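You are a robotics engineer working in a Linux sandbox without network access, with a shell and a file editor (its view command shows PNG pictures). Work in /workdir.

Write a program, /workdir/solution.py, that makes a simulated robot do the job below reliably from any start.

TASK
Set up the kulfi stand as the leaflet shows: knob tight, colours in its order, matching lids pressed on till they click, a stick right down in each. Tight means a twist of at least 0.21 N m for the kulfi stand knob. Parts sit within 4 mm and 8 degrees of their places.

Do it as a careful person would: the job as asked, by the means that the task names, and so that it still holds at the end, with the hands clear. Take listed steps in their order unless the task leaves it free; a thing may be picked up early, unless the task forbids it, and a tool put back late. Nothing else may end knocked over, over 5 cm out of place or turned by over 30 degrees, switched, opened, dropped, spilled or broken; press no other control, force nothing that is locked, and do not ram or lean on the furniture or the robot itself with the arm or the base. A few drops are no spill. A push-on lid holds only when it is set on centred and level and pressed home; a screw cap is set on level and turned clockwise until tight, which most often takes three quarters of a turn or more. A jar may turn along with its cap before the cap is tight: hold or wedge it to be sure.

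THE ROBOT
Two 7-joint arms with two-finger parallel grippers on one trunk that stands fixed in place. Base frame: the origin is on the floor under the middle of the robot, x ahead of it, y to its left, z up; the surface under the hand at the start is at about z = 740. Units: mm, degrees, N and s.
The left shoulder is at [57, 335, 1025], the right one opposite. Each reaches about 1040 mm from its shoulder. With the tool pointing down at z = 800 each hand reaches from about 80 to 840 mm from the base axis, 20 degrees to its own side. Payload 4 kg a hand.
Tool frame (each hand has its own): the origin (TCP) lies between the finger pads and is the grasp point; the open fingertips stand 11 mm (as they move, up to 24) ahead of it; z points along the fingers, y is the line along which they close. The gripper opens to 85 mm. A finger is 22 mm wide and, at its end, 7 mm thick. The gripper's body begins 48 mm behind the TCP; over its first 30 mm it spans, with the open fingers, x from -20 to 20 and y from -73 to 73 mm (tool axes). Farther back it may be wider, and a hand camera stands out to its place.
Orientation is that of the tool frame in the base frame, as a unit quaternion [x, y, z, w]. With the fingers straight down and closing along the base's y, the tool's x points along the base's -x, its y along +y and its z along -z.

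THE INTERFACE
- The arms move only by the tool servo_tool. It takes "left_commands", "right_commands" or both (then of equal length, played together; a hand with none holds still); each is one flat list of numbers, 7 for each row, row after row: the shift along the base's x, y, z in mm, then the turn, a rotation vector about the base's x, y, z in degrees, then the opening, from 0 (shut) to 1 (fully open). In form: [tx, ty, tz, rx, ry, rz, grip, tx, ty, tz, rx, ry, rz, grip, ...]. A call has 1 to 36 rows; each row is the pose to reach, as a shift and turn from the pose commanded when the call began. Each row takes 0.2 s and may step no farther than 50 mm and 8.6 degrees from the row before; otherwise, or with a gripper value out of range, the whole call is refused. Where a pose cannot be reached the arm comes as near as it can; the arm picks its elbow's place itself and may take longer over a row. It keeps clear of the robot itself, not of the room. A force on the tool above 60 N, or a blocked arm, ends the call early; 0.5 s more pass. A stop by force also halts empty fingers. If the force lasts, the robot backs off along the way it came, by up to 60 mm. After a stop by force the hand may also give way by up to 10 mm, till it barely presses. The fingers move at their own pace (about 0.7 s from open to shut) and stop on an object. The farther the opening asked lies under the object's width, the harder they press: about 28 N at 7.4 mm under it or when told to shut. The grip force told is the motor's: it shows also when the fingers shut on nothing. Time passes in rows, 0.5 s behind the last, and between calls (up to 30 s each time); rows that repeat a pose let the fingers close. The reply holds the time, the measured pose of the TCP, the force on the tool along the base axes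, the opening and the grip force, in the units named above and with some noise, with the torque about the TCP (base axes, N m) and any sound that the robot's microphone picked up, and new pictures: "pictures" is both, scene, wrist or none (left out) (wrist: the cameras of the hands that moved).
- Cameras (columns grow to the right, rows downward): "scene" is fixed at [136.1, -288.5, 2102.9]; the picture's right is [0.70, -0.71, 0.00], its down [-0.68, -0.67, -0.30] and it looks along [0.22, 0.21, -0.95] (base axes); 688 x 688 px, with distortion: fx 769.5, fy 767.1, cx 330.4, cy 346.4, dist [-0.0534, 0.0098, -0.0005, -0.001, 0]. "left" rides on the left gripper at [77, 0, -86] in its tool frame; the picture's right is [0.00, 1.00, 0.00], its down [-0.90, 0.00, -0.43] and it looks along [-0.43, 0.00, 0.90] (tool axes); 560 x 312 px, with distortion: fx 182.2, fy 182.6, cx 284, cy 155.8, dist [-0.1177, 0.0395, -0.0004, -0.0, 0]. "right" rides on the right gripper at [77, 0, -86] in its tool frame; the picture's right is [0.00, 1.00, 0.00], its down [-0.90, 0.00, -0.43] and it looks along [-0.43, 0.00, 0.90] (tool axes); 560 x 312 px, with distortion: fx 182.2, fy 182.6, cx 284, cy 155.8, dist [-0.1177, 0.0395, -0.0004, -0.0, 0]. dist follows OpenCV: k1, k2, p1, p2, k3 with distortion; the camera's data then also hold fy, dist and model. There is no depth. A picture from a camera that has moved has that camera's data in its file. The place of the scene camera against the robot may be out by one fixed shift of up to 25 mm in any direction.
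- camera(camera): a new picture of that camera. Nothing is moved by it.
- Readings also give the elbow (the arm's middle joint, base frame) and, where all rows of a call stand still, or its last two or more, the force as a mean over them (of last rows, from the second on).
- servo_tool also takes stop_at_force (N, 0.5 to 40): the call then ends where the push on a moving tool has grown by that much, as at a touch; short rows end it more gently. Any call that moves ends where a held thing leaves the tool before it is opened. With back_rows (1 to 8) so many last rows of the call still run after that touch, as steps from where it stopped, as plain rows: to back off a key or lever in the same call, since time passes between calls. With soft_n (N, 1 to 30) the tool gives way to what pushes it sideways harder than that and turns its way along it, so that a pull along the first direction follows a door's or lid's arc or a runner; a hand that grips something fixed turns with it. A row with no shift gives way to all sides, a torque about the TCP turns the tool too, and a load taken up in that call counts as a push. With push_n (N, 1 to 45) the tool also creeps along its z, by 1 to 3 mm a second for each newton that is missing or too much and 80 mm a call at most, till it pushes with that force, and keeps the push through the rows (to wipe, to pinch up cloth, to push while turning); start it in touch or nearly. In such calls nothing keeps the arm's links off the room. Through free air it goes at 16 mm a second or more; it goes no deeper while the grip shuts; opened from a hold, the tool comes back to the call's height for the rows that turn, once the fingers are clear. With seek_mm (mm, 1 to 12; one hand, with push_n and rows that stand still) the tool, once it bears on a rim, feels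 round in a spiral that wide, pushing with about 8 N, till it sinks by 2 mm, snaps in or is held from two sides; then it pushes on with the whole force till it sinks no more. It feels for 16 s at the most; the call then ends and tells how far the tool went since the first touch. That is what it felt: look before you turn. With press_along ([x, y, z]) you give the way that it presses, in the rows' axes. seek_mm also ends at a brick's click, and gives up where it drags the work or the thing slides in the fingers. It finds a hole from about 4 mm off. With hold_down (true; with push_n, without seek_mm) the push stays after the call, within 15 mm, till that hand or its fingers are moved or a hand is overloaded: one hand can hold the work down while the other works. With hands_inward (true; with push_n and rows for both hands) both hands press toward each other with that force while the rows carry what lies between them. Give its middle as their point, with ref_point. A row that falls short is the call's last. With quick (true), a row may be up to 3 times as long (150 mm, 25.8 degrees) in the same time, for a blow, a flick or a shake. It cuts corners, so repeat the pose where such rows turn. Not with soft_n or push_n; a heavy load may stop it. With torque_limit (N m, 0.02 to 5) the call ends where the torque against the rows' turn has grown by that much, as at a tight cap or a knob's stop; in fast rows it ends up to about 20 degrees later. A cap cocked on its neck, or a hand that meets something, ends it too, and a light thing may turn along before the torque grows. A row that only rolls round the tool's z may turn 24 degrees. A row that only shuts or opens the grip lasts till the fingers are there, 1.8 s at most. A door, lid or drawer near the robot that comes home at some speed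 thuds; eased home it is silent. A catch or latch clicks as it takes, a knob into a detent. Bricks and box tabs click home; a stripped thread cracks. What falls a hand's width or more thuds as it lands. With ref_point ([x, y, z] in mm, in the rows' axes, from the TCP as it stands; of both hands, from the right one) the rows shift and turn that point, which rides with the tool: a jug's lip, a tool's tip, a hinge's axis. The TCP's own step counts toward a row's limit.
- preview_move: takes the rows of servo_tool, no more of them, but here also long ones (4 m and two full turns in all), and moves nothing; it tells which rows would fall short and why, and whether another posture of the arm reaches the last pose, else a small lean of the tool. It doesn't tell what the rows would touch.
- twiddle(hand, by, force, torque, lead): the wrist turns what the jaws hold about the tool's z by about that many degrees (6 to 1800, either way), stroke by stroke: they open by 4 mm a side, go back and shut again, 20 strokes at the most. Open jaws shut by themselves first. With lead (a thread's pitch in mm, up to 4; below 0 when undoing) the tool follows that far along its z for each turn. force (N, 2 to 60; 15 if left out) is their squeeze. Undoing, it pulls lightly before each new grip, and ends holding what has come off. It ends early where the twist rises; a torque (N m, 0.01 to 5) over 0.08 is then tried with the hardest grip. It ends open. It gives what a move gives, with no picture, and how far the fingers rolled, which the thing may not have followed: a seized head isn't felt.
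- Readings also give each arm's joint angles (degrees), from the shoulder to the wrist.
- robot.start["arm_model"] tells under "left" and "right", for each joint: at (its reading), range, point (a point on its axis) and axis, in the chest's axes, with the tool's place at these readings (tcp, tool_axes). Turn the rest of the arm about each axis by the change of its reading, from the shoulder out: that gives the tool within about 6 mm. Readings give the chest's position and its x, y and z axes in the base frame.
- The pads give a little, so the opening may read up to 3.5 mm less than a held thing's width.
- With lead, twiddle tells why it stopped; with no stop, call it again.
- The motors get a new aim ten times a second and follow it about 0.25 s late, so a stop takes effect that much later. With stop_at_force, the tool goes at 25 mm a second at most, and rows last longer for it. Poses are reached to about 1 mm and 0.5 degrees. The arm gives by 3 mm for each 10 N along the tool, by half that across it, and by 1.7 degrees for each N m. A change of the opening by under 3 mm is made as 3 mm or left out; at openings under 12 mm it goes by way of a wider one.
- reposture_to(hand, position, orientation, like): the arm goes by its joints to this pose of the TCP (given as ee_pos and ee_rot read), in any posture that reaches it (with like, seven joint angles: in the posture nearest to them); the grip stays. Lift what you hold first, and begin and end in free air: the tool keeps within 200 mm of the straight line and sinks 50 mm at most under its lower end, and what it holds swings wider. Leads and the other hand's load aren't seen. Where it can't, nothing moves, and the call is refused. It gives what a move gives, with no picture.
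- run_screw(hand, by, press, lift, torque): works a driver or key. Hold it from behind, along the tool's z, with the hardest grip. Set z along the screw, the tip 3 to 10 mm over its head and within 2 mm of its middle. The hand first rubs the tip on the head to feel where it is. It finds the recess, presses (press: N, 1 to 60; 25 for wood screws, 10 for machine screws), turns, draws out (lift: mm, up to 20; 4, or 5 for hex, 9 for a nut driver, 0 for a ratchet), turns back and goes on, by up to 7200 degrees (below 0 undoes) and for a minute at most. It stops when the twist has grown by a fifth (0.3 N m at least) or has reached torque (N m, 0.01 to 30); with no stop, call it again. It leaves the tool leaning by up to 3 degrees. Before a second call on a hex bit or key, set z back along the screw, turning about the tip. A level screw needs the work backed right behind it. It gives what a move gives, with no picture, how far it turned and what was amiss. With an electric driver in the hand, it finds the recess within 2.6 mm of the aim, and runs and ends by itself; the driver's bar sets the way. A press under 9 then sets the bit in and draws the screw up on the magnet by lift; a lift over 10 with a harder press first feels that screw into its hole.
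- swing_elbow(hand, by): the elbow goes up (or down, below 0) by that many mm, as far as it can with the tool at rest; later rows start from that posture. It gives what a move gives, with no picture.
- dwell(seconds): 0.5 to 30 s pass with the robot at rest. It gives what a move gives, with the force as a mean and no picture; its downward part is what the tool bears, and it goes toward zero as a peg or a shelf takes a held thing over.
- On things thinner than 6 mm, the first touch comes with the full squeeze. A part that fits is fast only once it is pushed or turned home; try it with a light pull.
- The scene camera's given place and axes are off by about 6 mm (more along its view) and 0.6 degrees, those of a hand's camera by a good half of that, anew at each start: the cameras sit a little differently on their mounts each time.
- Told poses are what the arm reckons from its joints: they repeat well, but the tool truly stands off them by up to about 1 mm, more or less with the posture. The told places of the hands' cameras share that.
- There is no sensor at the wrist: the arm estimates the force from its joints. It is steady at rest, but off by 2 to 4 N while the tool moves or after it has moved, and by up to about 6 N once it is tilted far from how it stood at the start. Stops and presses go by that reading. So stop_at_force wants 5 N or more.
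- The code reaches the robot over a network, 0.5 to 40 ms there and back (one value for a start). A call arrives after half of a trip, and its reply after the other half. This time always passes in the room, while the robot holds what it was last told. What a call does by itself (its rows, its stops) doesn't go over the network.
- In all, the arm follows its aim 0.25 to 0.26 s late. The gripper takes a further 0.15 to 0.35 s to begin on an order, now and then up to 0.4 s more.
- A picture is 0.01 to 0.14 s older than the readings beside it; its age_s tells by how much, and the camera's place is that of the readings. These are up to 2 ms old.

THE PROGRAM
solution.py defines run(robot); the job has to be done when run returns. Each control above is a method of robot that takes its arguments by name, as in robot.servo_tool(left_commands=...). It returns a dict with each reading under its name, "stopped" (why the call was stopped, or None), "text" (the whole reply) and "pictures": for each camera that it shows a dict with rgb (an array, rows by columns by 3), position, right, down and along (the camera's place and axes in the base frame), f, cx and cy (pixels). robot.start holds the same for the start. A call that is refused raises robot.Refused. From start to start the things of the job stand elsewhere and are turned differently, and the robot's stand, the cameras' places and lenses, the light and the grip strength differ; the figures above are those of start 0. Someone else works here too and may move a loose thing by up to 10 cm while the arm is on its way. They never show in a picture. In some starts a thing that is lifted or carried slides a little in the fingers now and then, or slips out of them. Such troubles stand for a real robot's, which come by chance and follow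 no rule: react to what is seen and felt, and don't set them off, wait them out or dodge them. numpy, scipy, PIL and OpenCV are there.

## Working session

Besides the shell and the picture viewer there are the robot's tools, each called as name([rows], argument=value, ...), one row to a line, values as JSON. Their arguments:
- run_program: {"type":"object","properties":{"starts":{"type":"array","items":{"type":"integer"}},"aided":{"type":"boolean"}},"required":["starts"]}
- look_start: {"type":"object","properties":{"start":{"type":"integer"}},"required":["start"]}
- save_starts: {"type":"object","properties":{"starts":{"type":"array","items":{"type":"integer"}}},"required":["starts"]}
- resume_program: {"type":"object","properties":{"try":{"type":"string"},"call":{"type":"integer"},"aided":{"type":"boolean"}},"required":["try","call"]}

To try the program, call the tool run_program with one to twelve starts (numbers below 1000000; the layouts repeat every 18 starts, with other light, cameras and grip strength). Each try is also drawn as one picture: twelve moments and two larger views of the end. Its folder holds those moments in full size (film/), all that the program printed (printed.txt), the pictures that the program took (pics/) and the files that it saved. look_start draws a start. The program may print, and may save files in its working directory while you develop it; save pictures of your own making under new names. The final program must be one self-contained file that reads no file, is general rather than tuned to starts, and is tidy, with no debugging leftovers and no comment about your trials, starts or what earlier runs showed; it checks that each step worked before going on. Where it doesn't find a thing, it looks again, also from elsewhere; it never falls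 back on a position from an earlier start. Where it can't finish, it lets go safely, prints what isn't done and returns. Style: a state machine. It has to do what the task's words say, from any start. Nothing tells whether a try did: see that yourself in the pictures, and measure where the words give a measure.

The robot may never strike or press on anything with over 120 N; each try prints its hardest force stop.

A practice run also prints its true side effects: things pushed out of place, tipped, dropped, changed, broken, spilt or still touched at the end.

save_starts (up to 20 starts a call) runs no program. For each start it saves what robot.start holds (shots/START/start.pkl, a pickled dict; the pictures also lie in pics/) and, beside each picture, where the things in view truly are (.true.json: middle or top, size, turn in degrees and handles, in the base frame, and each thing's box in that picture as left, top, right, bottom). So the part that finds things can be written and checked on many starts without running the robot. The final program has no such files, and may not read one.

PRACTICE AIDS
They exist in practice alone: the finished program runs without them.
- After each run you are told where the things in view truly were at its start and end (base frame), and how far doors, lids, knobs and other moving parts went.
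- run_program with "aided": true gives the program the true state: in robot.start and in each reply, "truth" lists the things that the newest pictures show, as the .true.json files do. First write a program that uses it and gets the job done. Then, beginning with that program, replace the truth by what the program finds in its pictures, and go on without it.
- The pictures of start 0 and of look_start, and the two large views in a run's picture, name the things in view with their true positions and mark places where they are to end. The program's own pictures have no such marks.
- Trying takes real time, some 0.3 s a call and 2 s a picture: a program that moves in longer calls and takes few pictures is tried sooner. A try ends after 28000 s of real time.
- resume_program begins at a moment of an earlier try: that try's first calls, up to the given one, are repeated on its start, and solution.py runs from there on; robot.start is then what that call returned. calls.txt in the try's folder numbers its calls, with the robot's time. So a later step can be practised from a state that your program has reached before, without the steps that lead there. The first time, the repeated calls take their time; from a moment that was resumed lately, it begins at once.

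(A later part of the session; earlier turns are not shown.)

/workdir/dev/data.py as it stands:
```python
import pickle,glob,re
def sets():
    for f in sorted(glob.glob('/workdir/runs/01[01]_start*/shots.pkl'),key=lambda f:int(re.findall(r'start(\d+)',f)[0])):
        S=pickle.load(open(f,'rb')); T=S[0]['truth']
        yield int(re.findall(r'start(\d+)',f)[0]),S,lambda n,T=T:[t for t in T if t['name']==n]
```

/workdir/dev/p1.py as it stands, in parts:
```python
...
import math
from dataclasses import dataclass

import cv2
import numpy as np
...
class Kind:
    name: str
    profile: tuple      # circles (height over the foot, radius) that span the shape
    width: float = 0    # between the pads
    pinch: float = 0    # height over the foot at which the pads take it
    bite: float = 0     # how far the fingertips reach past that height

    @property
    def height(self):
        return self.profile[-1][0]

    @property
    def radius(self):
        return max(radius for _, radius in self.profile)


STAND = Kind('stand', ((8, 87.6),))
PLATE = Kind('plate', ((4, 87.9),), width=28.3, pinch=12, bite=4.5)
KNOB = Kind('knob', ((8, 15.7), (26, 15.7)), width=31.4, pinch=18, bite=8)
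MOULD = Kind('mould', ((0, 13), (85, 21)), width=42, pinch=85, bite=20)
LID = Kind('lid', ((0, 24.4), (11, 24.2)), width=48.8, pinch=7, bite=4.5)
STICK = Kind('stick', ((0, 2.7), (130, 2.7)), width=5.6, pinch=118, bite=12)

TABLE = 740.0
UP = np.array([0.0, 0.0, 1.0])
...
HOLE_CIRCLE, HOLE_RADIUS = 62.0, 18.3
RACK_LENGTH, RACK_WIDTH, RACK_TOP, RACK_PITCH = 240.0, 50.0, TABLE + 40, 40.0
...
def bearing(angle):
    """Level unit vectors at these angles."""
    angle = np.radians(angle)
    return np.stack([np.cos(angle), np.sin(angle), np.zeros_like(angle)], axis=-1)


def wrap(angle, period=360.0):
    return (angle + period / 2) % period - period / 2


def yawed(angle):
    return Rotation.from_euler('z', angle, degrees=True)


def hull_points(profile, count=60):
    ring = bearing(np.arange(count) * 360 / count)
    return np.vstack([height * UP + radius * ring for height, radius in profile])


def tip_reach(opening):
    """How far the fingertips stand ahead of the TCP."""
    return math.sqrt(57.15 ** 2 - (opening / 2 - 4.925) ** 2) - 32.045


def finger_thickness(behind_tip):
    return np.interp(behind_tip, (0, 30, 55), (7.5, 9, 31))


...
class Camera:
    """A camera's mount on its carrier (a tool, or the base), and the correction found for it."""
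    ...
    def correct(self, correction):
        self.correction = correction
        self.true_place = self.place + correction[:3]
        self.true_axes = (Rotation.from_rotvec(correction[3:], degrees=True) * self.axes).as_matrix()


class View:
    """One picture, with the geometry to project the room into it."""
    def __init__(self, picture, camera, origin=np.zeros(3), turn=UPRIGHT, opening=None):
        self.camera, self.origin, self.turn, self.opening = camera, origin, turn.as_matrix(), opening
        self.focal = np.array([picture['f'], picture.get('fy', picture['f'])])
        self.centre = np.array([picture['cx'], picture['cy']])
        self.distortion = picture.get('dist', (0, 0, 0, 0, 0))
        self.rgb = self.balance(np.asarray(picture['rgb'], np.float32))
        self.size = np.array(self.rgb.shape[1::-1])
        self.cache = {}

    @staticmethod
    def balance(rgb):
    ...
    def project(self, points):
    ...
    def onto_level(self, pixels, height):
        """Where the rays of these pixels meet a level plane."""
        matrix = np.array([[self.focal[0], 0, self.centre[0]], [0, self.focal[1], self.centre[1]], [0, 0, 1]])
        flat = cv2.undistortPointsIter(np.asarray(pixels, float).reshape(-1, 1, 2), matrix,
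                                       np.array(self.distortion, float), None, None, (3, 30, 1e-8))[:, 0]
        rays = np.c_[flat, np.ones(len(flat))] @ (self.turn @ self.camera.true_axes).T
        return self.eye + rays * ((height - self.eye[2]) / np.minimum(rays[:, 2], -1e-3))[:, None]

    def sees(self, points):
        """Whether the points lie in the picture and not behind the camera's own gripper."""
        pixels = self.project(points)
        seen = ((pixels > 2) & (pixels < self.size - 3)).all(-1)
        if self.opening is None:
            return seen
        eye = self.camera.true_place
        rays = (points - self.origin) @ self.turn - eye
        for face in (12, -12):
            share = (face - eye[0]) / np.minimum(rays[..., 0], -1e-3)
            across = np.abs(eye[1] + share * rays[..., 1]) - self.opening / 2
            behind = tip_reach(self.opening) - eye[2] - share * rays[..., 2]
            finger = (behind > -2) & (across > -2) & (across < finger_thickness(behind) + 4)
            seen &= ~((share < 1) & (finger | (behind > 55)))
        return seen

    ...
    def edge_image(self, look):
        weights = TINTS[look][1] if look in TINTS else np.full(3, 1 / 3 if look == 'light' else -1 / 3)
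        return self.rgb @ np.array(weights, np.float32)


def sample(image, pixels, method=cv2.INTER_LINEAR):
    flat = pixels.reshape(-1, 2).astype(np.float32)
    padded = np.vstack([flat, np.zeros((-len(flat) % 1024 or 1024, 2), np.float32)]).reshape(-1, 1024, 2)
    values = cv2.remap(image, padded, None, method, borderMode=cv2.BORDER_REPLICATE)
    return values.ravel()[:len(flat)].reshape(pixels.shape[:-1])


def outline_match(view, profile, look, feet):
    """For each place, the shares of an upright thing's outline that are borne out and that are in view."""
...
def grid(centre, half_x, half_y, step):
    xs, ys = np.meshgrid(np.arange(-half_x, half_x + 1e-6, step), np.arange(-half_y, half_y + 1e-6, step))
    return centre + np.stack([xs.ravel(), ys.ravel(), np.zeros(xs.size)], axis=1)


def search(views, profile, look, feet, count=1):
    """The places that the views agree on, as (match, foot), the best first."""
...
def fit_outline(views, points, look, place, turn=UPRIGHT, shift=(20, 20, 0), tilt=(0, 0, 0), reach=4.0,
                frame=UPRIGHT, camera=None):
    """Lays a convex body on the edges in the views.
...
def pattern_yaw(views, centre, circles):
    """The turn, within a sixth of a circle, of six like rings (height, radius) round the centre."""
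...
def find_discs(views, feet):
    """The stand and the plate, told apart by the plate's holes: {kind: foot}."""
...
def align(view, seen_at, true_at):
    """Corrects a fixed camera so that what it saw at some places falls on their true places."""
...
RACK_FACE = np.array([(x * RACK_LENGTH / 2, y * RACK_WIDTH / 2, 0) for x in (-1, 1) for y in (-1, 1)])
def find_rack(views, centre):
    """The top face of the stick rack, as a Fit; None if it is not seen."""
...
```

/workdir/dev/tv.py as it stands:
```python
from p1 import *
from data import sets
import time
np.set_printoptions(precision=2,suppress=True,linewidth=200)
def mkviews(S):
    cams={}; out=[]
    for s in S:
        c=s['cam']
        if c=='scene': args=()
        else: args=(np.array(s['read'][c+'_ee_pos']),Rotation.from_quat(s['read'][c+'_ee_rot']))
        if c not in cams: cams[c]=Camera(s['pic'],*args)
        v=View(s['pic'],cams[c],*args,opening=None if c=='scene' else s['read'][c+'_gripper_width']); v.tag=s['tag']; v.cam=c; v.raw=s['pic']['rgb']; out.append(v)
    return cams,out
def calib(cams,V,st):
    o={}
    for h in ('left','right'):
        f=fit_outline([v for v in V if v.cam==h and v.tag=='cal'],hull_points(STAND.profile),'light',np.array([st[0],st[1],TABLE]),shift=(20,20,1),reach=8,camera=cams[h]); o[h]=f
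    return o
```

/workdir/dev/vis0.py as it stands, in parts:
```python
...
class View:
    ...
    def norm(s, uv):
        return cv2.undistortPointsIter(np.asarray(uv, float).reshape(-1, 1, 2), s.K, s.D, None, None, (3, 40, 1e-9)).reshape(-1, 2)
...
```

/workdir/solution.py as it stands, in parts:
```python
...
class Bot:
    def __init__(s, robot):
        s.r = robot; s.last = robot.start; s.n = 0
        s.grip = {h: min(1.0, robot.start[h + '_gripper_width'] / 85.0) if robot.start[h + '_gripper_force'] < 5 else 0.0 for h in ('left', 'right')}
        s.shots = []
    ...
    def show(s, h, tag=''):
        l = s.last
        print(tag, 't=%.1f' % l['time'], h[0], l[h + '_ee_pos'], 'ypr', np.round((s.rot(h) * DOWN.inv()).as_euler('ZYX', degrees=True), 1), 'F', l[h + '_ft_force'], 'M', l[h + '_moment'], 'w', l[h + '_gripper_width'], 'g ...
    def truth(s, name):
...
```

```bash
cd /workdir/runs; grep -v wall 008_start6/printed.txt | cut -c1-230 | head -40; grep -v "^\[" 005_start6/printed.txt | cut -c1-260 | head -30
```

```text
grip t=69.7 l [567.7, 60.7, 825.8] ypr [-0.1  0.1  0.5] F [0.2, 0.3, 1.0] M [0.02, 0.08, 0.01] w 42.0 gf 29.2 stop None {}
lift t=70.8 l [567.9, 59.6, 931.1] ypr [-0.2 -0.  -0.2] F [-0.7, 2.7, -3.2] M [-0.49, -0.09, 0.06] w 42.0 gf 28.9 stop None {}
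down t=77.3 l [617.8, -46.1, 833.9] ypr [-64.2   0.   -0.2] F [-0.5, -0.5, 1.2] M [-0.02, -0.17, -0.03] w 42.0 gf 28.9 stop stopped in row 10 (left hand): the force on the tool changed by as much as was asked; the commanded pose n
grip t=88.0 r [444.8, -291.2, 763.8] ypr [0.  0.3 0. ] F [1.0, 1.3, 0.3] M [-0.14, 0.36, 0.02] w 48.8 gf 28.8 stop None {}
touch t=100.2 r [617.7, -46.4, 855.1] ypr [ 1.161e+02 -1.000e-01 -4.000e-01] F [-0.9, 0.6, -0.1] M [-0.26, -0.13, 0.08] w 48.8 gf 28.4 stop stopped in row 7 (right hand): the force on the tool changed by as much as was asked; the 
press t=101.1 r [617.6, -46.2, 852.5] ypr [ 1.161e+02 -1.000e-01 -4.000e-01] F [0.0, 0.8, -0.8] M [-0.36, 0.11, 0.05] w 48.8 gf 28.9 stop None {}
press t=101.8 r [617.0, -45.4, 850.3] ypr [ 1.161e+02 -1.000e-01 -4.000e-01] F [-0.5, 0.2, -0.1] M [0.05, -0.12, -0.03] w 48.8 gf 28.6 stop None {}
press t=102.5 r [617.6, -46.0, 849.3] ypr [ 1.161e+02 -1.000e-01 -4.000e-01] F [-0.4, -0.8, 0.8] M [-0.02, -0.12, 0.08] w 48.8 gf 29.1 stop None {}
press t=103.2 r [617.5, -46.3, 848.9] ypr [116.1   0.   -0.4] F [-0.8, -1.4, 2.9] M [-0.07, -0.1, 0.07] w 48.8 gf 28.8 stop None {}
press t=104.0 r [617.5, -46.4, 848.5] ypr [ 1.161e+02 -1.000e-01 -4.000e-01] F [-1.5, -1.5, 6.0] M [-0.08, -0.03, 0.08] w 48.8 gf 29.3 stop None {}
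press t=104.7 r [617.5, -46.0, 848.3] ypr [ 1.161e+02 -1.000e-01 -4.000e-01] F [-1.0, -1.2, 8.9] M [-0.02, 0.06, 0.07] w 48.8 gf 28.8 stop None {}
unload t=105.5 r [617.5, -46.1, 848.5] ypr [116.1   0.   -0.4] F [-0.2, -0.7, 4.8] M [-0.05, 0.09, 0.02] w 48.8 gf 29.0 stop None {}
grip t=113.4 r [696.2, -296.8, 878.7] ypr [16.1  0.2 -0.3] F [0.2, 0.1, 0.1] M [0.21, 0.16, 0.13] w 5.6 gf 26.1 stop None {}
lift t=114.9 r [696.7, -296.8, 1000.9] ypr [16.1  0.  -0.1] F [0.8, 1.3, -1.2] M [-0.2, 0.24, 0.22] w 5.6 gf 26.8 stop None {}
down t=124.3 r [618.1, -46.9, 894.8] ypr [16.   0.  -0.1] F [0.5, -0.3, 0.6] M [-0.04, 0.06, 0.1] w 5.6 gf 26.6 stop stopped in row 18 (right hand): the force on the tool changed by as much as was asked; the commanded pose now lie
press t=125.1 r [618.1, -46.8, 894.8] ypr [16.   0.  -0.2] F [0.1, -0.6, 3.1] M [-0.06, 0.12, 0.1] w 5.6 gf 26.6 stop None {}
press t=125.8 r [618.5, -46.6, 894.7] ypr [16.  -0.1 -0.2] F [-0.1, -1.0, 5.8] M [0.01, 0.17, 0.2] w 5.6 gf 27.0 stop None {}
press t=126.6 r [618.5, -46.9, 894.7] ypr [16.  -0.3  0.2] F [1.2, 0.5, 7.3] M [-0.32, 0.24, 0.2] w 5.6 gf 26.6 stop None {}
press t=127.3 r [618.9, -46.8, 894.7] ypr [16.  -0.3  0.2] F [1.1, 0.6, 9.9] M [-0.33, 0.3, 0.18] w 5.6 gf 26.7 stop None {}
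unload t=128.0 r [618.9, -46.8, 894.8] ypr [16.  -0.3  0.2] F [1.7, 1.1, 6.2] M [-0.28, 0.21, 0.18] w 5.6 gf 26.4 stop None {}
home t=7.8 l [380.0, 519.6, 1020.3] ypr [29.8  0.2  0.2] F [0.3, 0.6, -1.6] M [-0.08, 0.06, 0.02] w 85.2 gf 0.0 stop None {}
home t=15.6 r [380.0, -519.9, 1020.0] ypr [-30.3   0.3   0.1] F [0.9, 1.0, -0.6] M [-0.14, 0.44, 0.02] w 85.2 gf 0.0 stop None {}
at plate t=21.6 l [612.9, 226.3, 771.8] ypr [-0.1 -0.  -0.1] F [-0.1, 0.8, -0.1] M [-0.16, 0.0, -0.03] w 55.2 gf 0.0 stop None {}
grip t=23.4 l [612.9, 226.2, 771.8] ypr [-0.1 -0.  -0.1] F [0.5, 0.6, 0.3] M [-0.15, 0.05, 0.0] w 28.3 gf 28.6 stop None {}
lift t=24.8 l [611.9, 226.6, 900.2] ypr [-0.1  0.1  0.1] F [0.0, 0.3, -2.7] M [-0.04, 0.02, -0.07] w 28.3 gf 28.8 stop None {}
over t=32.4 l [561.9, -74.3, 858.0] ypr [-18.4  -0.3   0.1] F [0.2, 2.1, -0.7] M [-0.27, 0.11, -0.14] w 28.3 gf 28.9 stop None {}
down t=34.9 l [562.3, -74.6, 823.9] ypr [-18.4  -0.3   0.1] F [-1.7, 1.7, -1.3] M [-0.25, -0.11, -0.01] w 28.3 gf 28.9 stop stopped in row 8 (left hand): the force on the tool changed by as much as was asked; the commanded pose now lies on the row's line, as f
open t=36.1 l [562.3, -74.6, 823.9] ypr [-18.4  -0.3   0.1] F [-1.4, 1.8, -1.5] M [-0.27, -0.1, 0.0] w 50.1 gf 0.0 stop None {}
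grip t=50.0 r [420.1, -92.3, 773.9] ypr [30.3  0.3  0.1] F [-1.6, 2.1, -0.7] M [-0.28, -0.11, 0.04] w 32.4 gf 28.8 stop None {}
lift t=51.4 r [418.5, -93.5, 900.5] ypr [30.2  0.1  0.3] F [-0.2, 1.0, -1.5] M [-0.29, 0.07, -0.08] w 32.4 gf 29.3 stop None {}
over t=55.7 r [562.4, -74.0, 862.4] ypr [30.2  0.1 -0.2] F [-1.0, 1.9, -1.0] M [-0.31, 0.0, 0.05] w 32.4 gf 29.0 stop None {}
down t=57.6 r [562.3, -74.1, 849.0] ypr [30.2  0.1 -0.2] F [1.3, 1.5, 0.1] M [-0.28, 0.28, 0.06] w 32.4 gf 28.5 stop stopped in row 7 (right hand): the force on the tool changed by as much as was asked; the commanded pose now lies on the row's line, as far alo
twiddle t=108.3 r [561.6, -74.8, 846.3] ypr [-150.1    0.4   -0.6] F [-0.3, 1.0, 0.3] M [-0.22, -0.11, 0.02] w 48.4 gf 0.1 stop None {'fingers rolled': 720.0, 'strokes': 5}
twiddle t=168.7 r [561.6, -74.5, 842.9] ypr [-150.8    0.4   -0. ] F [0.6, 1.9, -1.2] M [-0.25, 0.27, 0.05] w 48.0 gf 0.0 stop None {'fingers rolled': 720.0, 'strokes': 5}
twiddle t=228.8 r [562.2, -74.4, 841.8] ypr [-1.51e+02  1.00e-01  3.00e-01] F [0.5, 0.7, -0.8] M [-0.13, 0.1, 0.2] w 47.6 gf 0.1 stop None {'fingers rolled': 720.0, 'strokes': 5}
twiddle t=288.3 r [561.3, -73.9, 840.3] ypr [-1.618e+02 -4.000e-01  1.000e-01] F [0.2, -0.9, -0.8] M [0.2, 0.09, 0.12] w 47.6 gf 0.1 stop None {'fingers rolled': 551.0, 'strokes': 6}
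```

```bash
cd /workdir/dev; python - <<'EOF'
s=open('p1.py').read()
s=s.replace('''from dataclasses import dataclass

import cv2''','''from collections import Counter
from dataclasses import dataclass, replace
from enum import Enum, auto

import cv2''')
s=s.replace('''    bite: float = 0     # how far the fingertips reach past that height

''','''    bite: float = 0     # how far the fingertips reach past that height
    lean: float = 0     # how far the hand may lean with it
    entry: float = 0    # height of its foot over the table where it may first touch the stand
    seat: float = 0     # the same once it is set

''')
s=s.replace('''PLATE = Kind('plate', ((4, 87.9),), width=28.3, pinch=12, bite=4.5)
KNOB = Kind('knob', ((8, 15.7), (26, 15.7)), width=31.4, pinch=18, bite=8)
MOULD = Kind('mould', ((0, 13), (85, 21)), width=42, pinch=85, bite=20)
LID = Kind('lid', ((0, 24.4), (11, 24.2)), width=48.8, pinch=7, bite=4.5)
STICK = Kind('stick', ((0, 2.7), (130, 2.7)), width=5.6, pinch=118, bite=12)
''','''PLATE = Kind('plate', ((4, 87.9),), width=28.3, pinch=12, bite=4.5, lean=15, entry=81, seat=52)
KNOB = Kind('knob', ((8, 15.7), (26, 15.7)), width=31.4, pinch=18, bite=8, entry=81, seat=68)
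MOULD = Kind('mould', ((0, 13), (85, 21)), width=42, pinch=82, bite=17, lean=25, entry=56, seat=8)
LID = Kind('lid', ((0, 24.4), (11, 24.2)), width=48.8, pinch=7, bite=4.5, lean=20, entry=93, seat=83)
STICK = Kind('stick', ((0, 2.7), (130, 2.7)), width=5.6, pinch=118, bite=12, lean=30, entry=102, seat=24)
''')
s=s.replace('''        self.size = np.array(self.rgb.shape[1::-1])
        self.cache = {}
''','''        self.size = np.array(self.rgb.shape[1::-1])
        self.hidden = np.zeros(self.rgb.shape[:2], np.uint8)
        self.cache = {}
''')
s=s.replace('''    def sees(self, points):
        """Whether the points lie in the picture and not behind the camera's own gripper."""
        pixels = self.project(points)
        seen = ((pixels > 2) & (pixels < self.size - 3)).all(-1)
''','''    def hide(self, points):
        """Marks the part of the picture that a convex body covers."""
        outline = cv2.convexHull(np.round(self.project(points)).astype(np.int32))
        cv2.fillConvexPoly(self.hidden, outline, 1)
        cv2.polylines(self.hidden, [outline], True, 1, 4)

    def sees(self, points):
        """Whether the points lie in the picture, and neither in a hidden part nor behind the gripper."""
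        pixels = self.project(points)
        seen = ((pixels > 2) & (pixels < self.size - 3)).all(-1)
        seen &= sample(self.hidden, pixels, cv2.INTER_NEAREST) == 0
''')
open('p1.py','w').write(s)
EOF
cat > t1.py <<'EOF'
from tv import *
for k,S,T in sets():
    if k<4: continue
    cams,V=mkviews(S); st=T('kulfi stand')[0]; o=calib(cams,V,st['centre'])
    v=[v for v in V if v.tag=='stick'][0]
    ss=T('kulfi stick'); c=np.mean([s['centre'][:2] for s in ss],0)
    f=fit_outline([v],RACK_FACE,'wood',np.array([*c,RACK_TOP])+[2,-2,0],yawed(ss[0]['yaw']+1),tilt=(0,0,5),reach=5)
    holes=[f.place+f.turn.apply([(i-2.5)*40,0,-32]) for i in range(6)]
    s='%d rack %s %.1f sup %.2f g %.2f'%(k,f.place[:2]-c,wrap(f.turn.as_rotvec(degrees=True)[2]-ss[0]['yaw'],180),f.support,f.growth)
    for t in sorted(ss,key=lambda t:np.linalg.norm(t['centre'][:2]-v.origin[:2]))[:2]:
        h=min(holes,key=lambda h:np.linalg.norm(h[:2]-t['centre'][:2]))
        g=fit_outline([v],hull_points(((40,2.7),(130,2.7)),16),'wood',h,shift=(.3,.3,0),tilt=(2,2,0),reach=7)
        s+=' | sup %.2f g %.2f tilt %s true %d err %s hole-true %s'%(g.support,g.growth,g.turn.as_rotvec(degrees=True)[:2],t['tilt'],(g.place+g.turn.apply([0,0,65]))[:2]-t['centre'][:2],h[:2]-t['centre'][:2])
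    print(s)
EOF
python t1.py
```

```text
4 rack [-0.07  0.27] 0.3 sup 0.98 g 0.58 | sup 0.36 g -0.05 tilt [ 1.43 -0.05] true 1 err [-0.74 -0.33] hole-true [-0.68  1.3 ] | sup 0.00 g 0.00 tilt [0. 0.] true 0 err [ 0.28 -0.72] hole-true [ 0.28 -0.72]
5 rack [ 0.57 -0.08] 0.0 sup 0.85 g 0.60 | sup 0.49 g -0.13 tilt [0.19 1.02] true 1 err [ 0.51 -0.03] hole-true [-0.66  0.18] | sup 0.00 g 0.00 tilt [0. 0.] true 0 err [ 1.61 -0.32] hole-true [ 1.61 -0.32]
7 rack [-0.21  0.27] 0.1 sup 0.89 g 0.69 | sup 0.34 g -0.05 tilt [-0.03  1.1 ] true 1 err [0.2 0.4] hole-true [-1.06  0.36] | sup 0.81 g -0.08 tilt [ 0.13 -0.51] true 0 err [-0.23  0.29] hole-true [0.4  0.41]
8 rack [ 0.84 -0.97] 0.3 sup 0.79 g 0.72 | sup 0.54 g -0.02 tilt [0.7  0.94] true 1 err [ 1.39 -1.38] hole-true [ 0.32 -0.67] | sup 0.57 g -0.15 tilt [ 0.02 -0.43] true 0 err [ 1.03 -1.08] hole-true [ 1.55 -1.09]
9 rack [-0.22 -0.41] 0.4 sup 0.83 g 0.57 | sup 0.43 g -0.18 tilt [0.37 1.06] true 1 err [-0.01 -0.36] hole-true [-1.22  0.08] | sup 0.78 g -0.07 tilt [ 0.04 -0.47] true 0 err [ 0.07 -0.13] hole-true [ 0.67 -0.14]
10 rack [0.11 0.89] -0.1 sup 0.69 g 0.49 | sup 0.51 g -0.14 tilt [0.18 1.16] true 1 err [0.94 0.46] hole-true [-0.36  0.67] | sup 0.44 g -0.09 tilt [ 0.14 -0.27] true 0 err [1.12 1.03] hole-true [1.43 1.18]
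11 rack [-0.2  -0.06] -0.8 sup 0.78 g 0.76 | sup 0.62 g -0.05 tilt [-0.15  1.01] true 1 err [ 0.78 -0.04] hole-true [-0.38 -0.25] | sup 0.77 g -0.15 tilt [-0.55 -0.5 ] true 0 err [0.36 0.64] hole-true [ 0.96 -0.01]
12 rack [ 0.99 -1.55] 0.5 sup 0.86 g 0.62 | sup 0.00 g 0.00 tilt [0. 0.] true 1 err [-0.37 -1.56] hole-true [-0.37 -1.56] | sup 0.67 g -0.18 tilt [ 0.5  -0.16] true 0 err [ 1.35 -2.24] hole-true [ 1.54 -1.66]
13 rack [-0.17 -1.71] -0.2 sup 0.95 g 0.50 | sup 0.41 g -0.02 tilt [0.64 1.05] true 1 err [-0.07 -1.46] hole-true [-1.27 -0.71] | sup 0.61 g -0.11 tilt [-0.28 -0.02] true 0 err [ 0.44 -2.14] hole-true [ 0.44 -2.49]
14 rack [-1.23  0.62] 0.4 sup 0.89 g 0.67 | sup 0.51 g -0.05 tilt [0.26 0.96] true 1 err [-0.68  0.58] hole-true [-1.77  0.85] | sup 0.00 g 0.00 tilt [0. 0.] true 0 err [-0.86  0.14] hole-true [-0.86  0.14]
16 rack [ 0.98 -0.57] 0.5 sup 0.87 g 0.69 | sup 0.47 g -0.04 tilt [0.33 0.96] true 1 err [ 0.51 -0.47] hole-true [-0.59 -0.1 ] | sup 0.00 g 0.00 tilt [0. 0.] true 0 err [ 1.45 -1.3 ] hole-true [ 1.45 -1.3 ]
17 rack [-0.7  -0.24] 0.0 sup 0.81 g 0.65 | sup 0.42 g -0.18 tilt [-0.01  1.12] true 1 err [0.23 0.38] hole-true [-1.04  0.35] | sup 0.00 g 0.00 tilt [0. 0.] true 0 err [ 0.07 -0.6 ] hole-true [ 0.07 -0.6 ]
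```

```bash
cd /workdir/dev; cat > p2.py <<'EOF'


def find_tip(view, pinch, tip):
    """The pixel at which a held stick ends against the bare table; None if it is not seen."""
    start, end = view.project(np.array([pinch + 0.3 * (tip - pinch), tip]))
    length = np.linalg.norm(end - start)
    along = (end - start) / length
    across = along[::-1] * (1, -1)
    runs, sides = np.arange(0, length + 40, 0.25), np.arange(-20, 20.1, 0.25)
    strip = sample(view.edge_image('wood'), start + runs[:, None, None] * along + sides[:, None] * across, cv2.INTER_CUBIC)
    ridge = cv2.GaussianBlur(strip - np.median(strip, axis=1, keepdims=True), (0, 0), sigmaX=3, sigmaY=1)
    column, track = ridge[0].argmax(), []
    for row in ridge:
        first = max(column - 2, 0)
        column = first + row[first:column + 3].argmax()
        track.append(column)
    strength = ridge[np.arange(len(runs)), track]
    faded = np.flatnonzero(strength < 0.3 * np.median(strength[:40]))
    if np.median(strength[:40]) < 8 or not len(faded) or faded[0] < 40:
        return None
    shaft = slice(faded[0] - 36, faded[0] - 14)
    last = np.flatnonzero(strength[:faded[0] + 1] > 0.5 * np.median(strength[shaft]))[-1]
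    return start + runs[last] * along + sides[track[shaft]].mean() * across


# ---------------------------------------------------------------------------------------------
# Moving

FULL_OPENING = 85.0
UPPER_ARM, FOREARM, WRIST_TO_TCP = 420.0, 315.0, 310.0
HEADINGS = np.arange(-220.0, 221.0, 10.0)
OVER_ALL = TABLE + 112      # clear of every part but the sticks
GIVE = 0.75                 # mm of command for each newton of push


class Trouble(Exception):
    """A step did not work as it should."""


def attitude(heading, lean):
    """The tool pointing down, with its camera toward the heading and its fingers leaning that way."""
    return yawed(heading) * Rotation.from_euler('y', -lean, degrees=True) * Rotation.from_quat([1, 0, 0, 0])


@dataclass(frozen=True)
class Pose:
    place: np.ndarray
    heading: float
    lean: float = 0.0

    @property
    def turn(self):
        return attitude(self.heading, self.lean)

    def raised(self, rise):
        return replace(self, place=self.place + rise * UP)

    def at_least(self, height):
        return self.raised(max(height - self.place[2], 0))

    def toward(self, goal, share):
        return Pose(self.place + share * (goal.place - self.place), self.heading + share * (goal.heading - self.heading),
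                    self.lean + share * (goal.lean - self.lean))


def steps_between(start, goal, stride):
    """Poses from start to goal, one a row, with short steps at both ends."""
    rows = max(np.linalg.norm(goal.place - start.place) / stride,
               math.hypot(goal.heading - start.heading, goal.lean - start.lean) / 7.8)
    for count in itertools.count(1):
        steps = np.minimum(np.minimum(np.arange(1, count + 1), np.arange(count, 0, -1)) / 2.5, 1)
        if steps.sum() >= rows:
            return [start.toward(goal, share) for share in np.cumsum(steps) / steps.sum()]


def gripper_points(opening):
    """Points on the fingers, the body and the camera, in the tool frame."""
    fingers = [(x, side * (opening / 2 + share * finger_thickness(behind)), tip_reach(opening) - behind)
               for x in (-11, 0, 11) for side in (-1, 1) for share in (0, 1) for behind in (0, 15, 30, 42, 55)]
    body = [(x, y, -48) for x in (-20, 0, 20) for y in np.linspace(-73, 73, 13)]
    camera = [(x, y, -72) for x in range(30, 101, 14) for y in (-24, -8, 8, 24)]
    return np.array(fingers + body + camera)


def clearance(points, posts):
    """The least gap between each set of points and upright posts (x, y, radius, top)."""
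    sideways = np.linalg.norm(points[..., None, :2] - posts[:, :2], axis=-1) - posts[:, 2]
    return np.maximum(sideways, points[..., None, 2] - posts[:, 3]).min((-1, -2))


class Hand:
    """One arm, with its gripper and its camera."""

    def __init__(self, robot, name):
        self.robot, self.name, self.side = robot, name, 1 if name == 'left' else -1
        self.reply = robot.start
        self.shoulder = np.add(robot.start['chest position'], robot.start['arm_model'][name]['point'][1])
        self.rest = Pose(np.array([380.0, 560.0 * self.side, 1020.0]), 30.0 * self.side)
        self.camera = Camera(robot.start['pictures'][name], self.place, self.turn)
        self.opening = FULL_OPENING

    def reading(self, key):
        return np.array(self.reply[f'{self.name}_{key}'], float)

    @property
    def place(self):
        return self.reading('ee_pos')

    @property
    def turn(self):
        return Rotation.from_quat(self.reading('ee_rot'))

    @property
    def width(self):
        return float(self.reading('gripper_width'))

    @property
    def pose(self):
        heading, pitch, _ = (self.turn * attitude(0, 0).inv()).as_euler('ZYX', degrees=True)
        ahead = self.azimuth(self.place)
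        return Pose(self.place, ahead + wrap(heading - ahead), -pitch)

    def azimuth(self, place):
        return np.degrees(np.arctan2(place[..., 1] - self.shoulder[1], place[..., 0] - self.shoulder[0]))

    def strain(self, places, axes):
        """How hard it is to reach these places with the fingers along these axes; 0 is easy, 10 too hard."""
        wrists = places - WRIST_TO_TCP * axes - self.shoulder
        span = np.linalg.norm(wrists, axis=-1)
        bend = np.arccos(np.clip((span ** 2 + FOREARM ** 2 - UPPER_ARM ** 2) / (2 * span * FOREARM), -1, 1))
        outward = (axes * bearing(self.azimuth(wrists + self.shoulder))).sum(-1)
        flex = np.degrees(np.arcsin(wrists[..., 2] / span) - bend - np.arctan2(axes[..., 2], outward))
        return 10 * np.maximum.reduce([(span - 660) / 65, (310 - span) / 55, (30 - flex) / 18, 0 * span]) ** 2

    def send(self, rows, **options):
        """Plays rows of shift, turn and opening, all in mm and degrees."""
        rows = np.array(rows, float)
        self.opening = rows[-1, 6]
        rows[:, 6] = np.clip(rows[:, 6] / FULL_OPENING, 0, 1)
        self.reply = self.robot.servo_tool(**{f'{self.name}_commands': rows.ravel().tolist()}, **options)
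        return self.reply

    def follow(self, *goals, opening=None, stride=45.0, **options):
        """Goes through the poses in straight lines, and comes to rest; tells whether nothing stopped it."""
        opening = self.opening if opening is None else opening
        path = [self.pose]
        for goal in goals:
            path += steps_between(path[-1], goal, stride) + [goal]
        start, place, turn = path.pop(0), self.place, self.turn
        while path:
            chunk = list(itertools.takewhile(lambda pose: abs(pose.heading - start.heading) < 160, path[:36]))
            self.send([[*(pose.place - place), *(pose.turn * turn.inv()).as_rotvec(degrees=True), opening]
                       for pose in chunk], **options)
            if self.reply['stopped']:
                return False
            start, path = chunk[-1], path[len(chunk):]
            place, turn = start.place, start.turn
        return True

    def feel_down(self, goal, slack=0.0, force=8.0, stride=5.0):
        """Lowers the tool till it meets something twice, or is within slack of the goal; gives the height left."""
        for _ in range(5):
            before = self.place[2]
            if self.follow(goal, stride=stride, stop_at_force=force):
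                break
            if before - self.place[2] < 1.5 or self.place[2] - goal.place[2] < slack:
                break
        return self.place[2] - goal.place[2]

    def press(self, force):
        """Pushes down with about this force, and eases off again; tells whether something clicked."""
        depths = GIVE * force * np.array([0.4, 0.7, 0.9, 1, 1, 1, 0.5, 0])
        self.send([[0, 0, -depth, 0, 0, 0, self.opening] for depth in depths])
        return 'snap' in str(self.reply.get('heard'))

    def grip(self, opening):
        self.send([[0, 0, 0, 0, 0, 0, opening]])

    def view(self):
        picture = self.robot.camera(camera=self.name)['pictures'][self.name]
        return View(picture, self.camera, self.place, self.turn, self.width)

    def unfold(self):
        """Takes the resting pose with the elbow up and the wrist joints in mid-range."""
        self.reply = self.robot.reposture_to(hand=self.name, position=self.rest.place.tolist(),
                                             orientation=self.rest.turn.as_quat().tolist(),
                                             like=[-30 * self.side, 20, 0, 95, 0, 70, 0])
EOF
cat > p3.py <<'EOF'


# ---------------------------------------------------------------------------------------------
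# The job

SLOTS = range(6)            # the stand's holes, clockwise from the far left
STEPS = [(PLATE, None), (KNOB, None)] + [(kind, slot) for kind in (MOULD, LID, STICK) for slot in SLOTS]
BUILT_STAND = ((8, 87.6), (56, 87.9))
BUILT_MOULD = ((48, 17.5), (85, 21))
THREAD_PITCH, THREAD_START = 1.25, 75.0
TIGHT = 0.45                # well over what is asked, as the reading is coarse
PATIENCE = 4


class State(Enum):
    SURVEY = auto()
    PLATE = auto()
    KNOB = auto()
    MOULDS = auto()
    LIDS = auto()
    STICKS = auto()
    INSPECT = auto()
    RECOVER = auto()
    DONE = auto()
    GIVE_UP = auto()


STATE_FOR = {PLATE: State.PLATE, KNOB: State.KNOB, MOULD: State.MOULDS, LID: State.LIDS, STICK: State.STICKS}


@dataclass(eq=False)
class Thing:
    kind: Kind
    look: str
    foot: np.ndarray
    yaw: float = 0.0


@dataclass
class Hold:
    """How a thing sits in the fingers: its foot and its turn in the tool frame."""
    thing: Thing
    foot: np.ndarray
    turn: Rotation

    @property
    def lean(self):
        axis = self.turn.apply(UP)
        return math.degrees(math.atan2(axis[0], -axis[2]))

    @property
    def points(self):
        return self.foot + self.turn.apply(hull_points(self.thing.kind.profile, 24))

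    def pose_for(self, foot, heading):
        """The tool's pose at which the thing stands upright on this foot."""
        return Pose(foot - attitude(heading, self.lean).apply(self.foot), heading, self.lean)


def planned_hold(thing, lean):
    kind, upright = thing.kind, attitude(0, lean).inv()
    pinch = tip_reach(kind.width) - kind.bite + 11 * abs(math.tan(math.radians(lean)))
    return Hold(thing, pinch * UP - upright.apply(kind.pinch * UP), upright)


class Job:
    def __init__(self, robot):
        self.robot = robot
        self.hands = [Hand(robot, 'right'), Hand(robot, 'left')]
        self.hand = self.hands[0]
        self.scene_camera = Camera(robot.start['pictures']['scene'])
        self.stand = self.rack = self.order = self.hold = None
        self.stand_for = {}
        self.loose = []
        self.done = set()
        self.troubles = Counter()

    def run(self):
        actions = {State.SURVEY: self.survey, State.PLATE: self.set_plate, State.KNOB: self.set_knob,
                   State.MOULDS: self.set_mould, State.LIDS: self.set_lid, State.STICKS: self.set_stick,
                   State.INSPECT: self.inspect, State.RECOVER: self.recover}
        state = State.SURVEY
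        while state in actions:
            note('STATE', state.name, len(self.done))  # DEV
            try:
                state = actions[state]() or self.next_state()
            except (Trouble, self.robot.Refused) as trouble:
                print(f'{state.name.lower()}: {trouble}')
                self.troubles[len(self.done)] += 1
                state = State.RECOVER if self.troubles[len(self.done)] <= PATIENCE else State.GIVE_UP
        self.finish()

    def next_state(self):
        return next((STATE_FOR[step[0]] for step in STEPS if step not in self.done), State.INSPECT)

    # What stands where

    def seat(self, kind, slot=None):
        """Where the foot of a part belongs."""
        offset = 0 if slot is None else HOLE_CIRCLE * bearing(self.stand.yaw - 60 * slot)
        return self.stand.foot + offset + kind.seat * UP

    def posts(self, without=None, slot='none'):
        """Everything that stands, as upright posts, but for one loose thing and what is in one slot."""
        posts = [(thing.foot, max(thing.kind.radius, 7), thing.kind.height) for thing in self.loose if thing is not without]
        posts += [(self.seat(*step), max(step[0].radius, 7), step[0].height) for step in self.done
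                  if step[1] != slot or step[0] is PLATE]
        if self.stand:
            posts.append((self.stand.foot, STAND.radius, STAND.height))
            if slot is not None:
                posts.append((self.stand.foot, 10, PLATE.entry))
        if self.rack:
            posts += [(hole, 0.64 * RACK_WIDTH, RACK_TOP - hole[2]) for hole in self.rack_holes()]
        return np.array([(*foot[:2], radius, foot[2] + height) for foot, radius, height in posts] or [(0, 0, 0, 0)])

    def rack_holes(self):
        return [self.rack.place + self.rack.turn.apply([(k - 2.5) * RACK_PITCH, 0, -32]) for k in range(6)]

    def free_feet(self, feet, thing):
        """Those of the places at which the thing would not stand in something else."""
        posts = self.posts(without=thing)
        gaps = np.linalg.norm(feet[:, None, :2] - posts[:, :2], axis=-1) - posts[:, 2]
        return feet[gaps.min(1) > 0.6 * min(thing.kind.radius, 25)]

    # Looking

    def view(self):
        """A picture from the working hand, in which what it holds is marked as hiding."""
        view = self.hand.view()
        if self.hold:
            view.hide(self.hand.place + self.hand.turn.apply(self.hold.points))
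        return view

    def vantage(self, point, like, distance):
        """A pose, turned as another, from which the camera sees the point clear of the fingers."""
        sight = np.array([-0.07, 0, 1]) * distance + self.hand.camera.place
        return replace(like, place=point - like.turn.apply(sight))

    def locate(self, thing, view, reach):
        """Finds a loose thing anew within reach of where it was; tells whether it is there."""
        feet = self.free_feet(grid(thing.foot, reach, reach, 4), thing)
        for match, foot in search([view], thing.kind.profile, thing.look, feet, count=2):
            fit = fit_outline([view], hull_points(thing.kind.profile), thing.look, foot)
            note('locate', thing.kind.name, thing.look, reach, 'match', match, 'sup', fit.support, 'g', fit.growth, 'moved', fit.place - thing.foot, 'at', fit.place)  # DEV
            if match > 0.45 and fit.support > 0.6 and abs(fit.growth) < 1.2:
                thing.foot = fit.place
                if thing.kind is PLATE:
                    thing.yaw = pattern_yaw([view], fit.place, ((TABLE + PLATE.height, HOLE_RADIUS),))
                return True
        return False

    def locate_rack(self, view):
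        """Finds the rack anew, and the sticks with it; tells whether it is in view."""
        holes = self.rack_holes()
        rack = fit_outline([view], RACK_FACE, 'wood', self.rack.place, self.rack.turn, tilt=(0, 0, 5), reach=5)
        note('rack', rack.support, rack.place - self.rack.place, (rack.turn * self.rack.turn.inv()).as_rotvec(degrees=True)[2])  # DEV
        if rack.support < 0.55:
            rack = find_rack([view], self.rack.place)
            if not rack or rack.support < 0.55:
                return False
            if (rack.turn * self.rack.turn.inv()).magnitude() > math.pi / 2:
                rack.turn = yawed(180) * rack.turn
        self.rack = rack
        for stick in (thing for thing in self.loose if thing.kind is STICK):
            stick.foot = self.rack_holes()[np.linalg.norm(holes - stick.foot, axis=1).argmin()]
        return True

    def locate_stand(self, view):
        """Finds the stand anew; gives how far it has moved."""
        profile = BUILT_STAND if (PLATE, None) in self.done else STAND.profile
        for kind, slot in self.done - {(PLATE, None)}:
            view.hide(self.seat(kind, slot) + hull_points(kind.profile if kind is not MOULD else BUILT_MOULD, 24))
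        fit = fit_outline([view], hull_points(profile), 'light', self.stand.foot)
        note('stand', fit.support, fit.growth, fit.place - self.stand.foot, fit.place)  # DEV
        if fit.support < 0.55:
            _, foot = search([view], profile, 'light', grid(self.stand.foot, 120, 120, 4))[0]
            fit = fit_outline([view], hull_points(profile), 'light', foot)
            note('stand wide', fit.support, fit.growth, fit.place - self.stand.foot, fit.place)  # DEV
            if fit.support < 0.4:
                raise Trouble('the stand is not in sight')
        moved, self.stand.foot = np.linalg.norm(fit.place - self.stand.foot), fit.place
        if any((MOULD, slot) not in self.done for slot in SLOTS):
            rings = ((TABLE + 56, HOLE_RADIUS),) if profile is BUILT_STAND else ((TABLE + 10, 15.5), (TABLE + 10, 18))
            self.stand.yaw += wrap(pattern_yaw([view], fit.place, rings) - self.stand.yaw, 60)
            note('stand yaw', self.stand.yaw)  # DEV
        return moved

    def locate_built(self, kind, slot, view):
        """The foot of the mould or lid in a slot, as the picture shows it; None if it is not there."""
        profile, colour = BUILT_MOULD if kind is MOULD else kind.profile, self.order[slot]
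        for match, foot in search([view], profile, colour, grid(self.seat(kind, slot), 8, 8, 4)):
            fit = fit_outline([view], hull_points(profile), colour, foot)
            note('built', kind.name, slot, 'match', match, 'sup', fit.support, 'g', fit.growth, 'off', fit.place - self.seat(kind, slot), fit.place)  # DEV
            if fit.support > 0.55 and abs(fit.growth) < 1.2:
                return fit.place
        return None

    def take_stock(self, views):
        """Lists the loose parts that the steps still to do will need."""
        feet = grid(self.stand.foot * (1, 0, 1) - (40, 0, 0), 280, 560, 4)
        needed = Counter((kind, {PLATE: 'light', KNOB: 'dark'}.get(kind) or self.order[slot])
                         for kind, slot in STEPS if (kind, slot) not in self.done and kind is not STICK)
        self.loose = [thing for thing in self.loose if thing.kind is STICK]
        if not self.rack:
            self.rack = find_rack(views, self.stand.foot)
            if not self.rack:
                raise Trouble('the stick rack is not in sight')
            self.loose = [Thing(STICK, 'wood', hole) for hole in self.rack_holes()]
        for kind, look in sorted(needed, key=lambda entry: (PLATE, MOULD, LID, KNOB).index(entry[0])):
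            free = self.free_feet(feet, Thing(kind, look, None))
            found = search(views, kind.profile, look, free, count=needed[kind, look])
            note('stock', kind.name, look, [(round(m, 2), p[:2].round()) for m, p in found])  # DEV
            self.loose += [Thing(kind, look, foot) for match, foot in found if match > 0.35]

    # Getting about

    def use(self, hand):
        if hand is not self.hand:
            self.travel(self.hand.rest)
            self.hand = hand

    def clear_height(self, start, goal, opening):
        """The lowest height of the TCP at which the hand and its load pass over everything."""
        body = gripper_points(max(opening, self.hand.width))
        body = np.vstack([body, self.hold.points]) if self.hold else body
        poses = [start.toward(goal, share) for share in np.linspace(0, 1, 41)]
        points = np.vstack([pose.place * (1, 1, 0) + pose.turn.apply(body) for pose in poses])
        posts = self.posts()
        near = np.linalg.norm(points[:, None, :2] - posts[:, :2], axis=-1) < posts[:, 2] + 15
        return (np.maximum((near * (posts[:, 3] + 10)).max(1), OVER_ALL) - points[:, 2]).max()

    def travel(self, goal, opening=None):
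        """Rises, goes across and comes down to the goal, but no lower than all is clear."""
        hand, start = self.hand, self.hand.pose
        opening = hand.opening if opening is None else opening
        height = self.clear_height(start, goal, opening)
        way = [start.at_least(height)] if start.place[2] < height - 2 else []
        way.append(goal.at_least(height))
        goal = goal.at_least(self.clear_height(goal, goal, opening))
        if goal.place[2] < height - 2:
            way.append(goal)
        arrived = hand.follow(*way, opening=opening, stride=35 if self.hold else 45)
        self.check_hold()
        if not arrived:
            raise Trouble('the hand was stopped on its way')

    def awkwardness(self, hand, hold, foot, opening, posts):
        """For each heading, how awkward it is to have the held thing on this foot, and to lift it from there."""
        turns = attitude(HEADINGS[:, None], hold.lean).as_matrix()
        places = foot - turns @ hold.foot
        posts = posts[np.linalg.norm(posts[:, :2] - foot[:2], axis=1) < posts[:, 2] + 160]
        posts = np.vstack([posts, np.zeros(4)])
        gaps = clearance(places[:, None] + gripper_points(opening) @ turns.transpose(0, 2, 1), posts)
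        lifted = places + (OVER_ALL + (50 if hold.thing.kind is STICK else 0) - foot[2]) * UP
        twist = np.abs(HEADINGS - hand.azimuth(foot))
        return (np.maximum(hand.strain(places, turns[..., 2]), hand.strain(lifted, turns[..., 2]))
                + 10 * np.maximum(1 - gaps / 14, 0) ** 2 + (twist / 130) ** 2 + 100 * (twist > 135))

    def plan(self, things, slot):
        """The easiest way to bring one of the things to its seat: (hand, hold, heading at the pick)."""
        options = []
        for thing, hand in itertools.product(things, self.hands):
            kind = thing.kind
            for lean in np.arange(-min(kind.lean, 20), kind.lean + 1, 5):
                hold = planned_hold(thing, lean)
                pick = self.awkwardness(hand, hold, thing.foot, kind.width + 14, self.posts(without=thing))
                drop = self.awkwardness(hand, hold, self.seat(kind, slot), kind.width + 9, self.posts(thing, slot))
                swing = np.abs(HEADINGS[:, None] - HEADINGS) / (5 if kind is PLATE else 200)
                costs = pick + (drop + swing).min(1) + (lean / 15) ** 2 + 0.8 * (hand is not self.hand)
                options.append((costs.min(), hand, hold, HEADINGS[costs.argmin()]))
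        if not options:
            raise Trouble('the part is not in sight')
        best = min(options, key=lambda option: option[0])
        note('plan', best[2].thing.kind.name, slot, 'cost', best[0], best[1].name, 'lean', best[2].lean, 'heading', best[3], 'from', best[2].thing.foot)  # DEV
        return best[1:]

    def easiest_heading(self, slot):
        kind = self.hold.thing.kind
        costs = self.awkwardness(self.hand, self.hold, self.seat(kind, slot), kind.width + 9, self.posts(slot=slot))
        note('heading', costs.min(), HEADINGS[(costs + np.abs(HEADINGS - self.hand.pose.heading) / 200).argmin()])  # DEV
        return HEADINGS[(costs + np.abs(HEADINGS - self.hand.pose.heading) / 200).argmin()]

    # Taking and giving

    def look_again(self, thing, reach):
        """Finds the thing, and those round it, in a new picture; gives the farthest that one has moved."""
        view = self.view()
        before = {other: other.foot for other in self.loose}
        if thing.kind is STICK:
            found = self.locate_rack(view)
        else:
            found = self.locate(thing, view, 8) or (reach and self.locate(thing, view, reach))
        for other in self.loose:
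            if reach and other is not thing and other.kind is not STICK and np.linalg.norm(other.foot - thing.foot) < 220:
                borne_out, in_view = outline_match(view, other.kind.profile, other.look, other.foot[None])[:, 0]
                if in_view > 0.7 and borne_out < 0.2:
                    self.locate(other, view, reach)
        return max(np.linalg.norm(other.foot - foot) for other, foot in before.items()) if found else math.inf

    def fetch(self, kind, look, slot=None):
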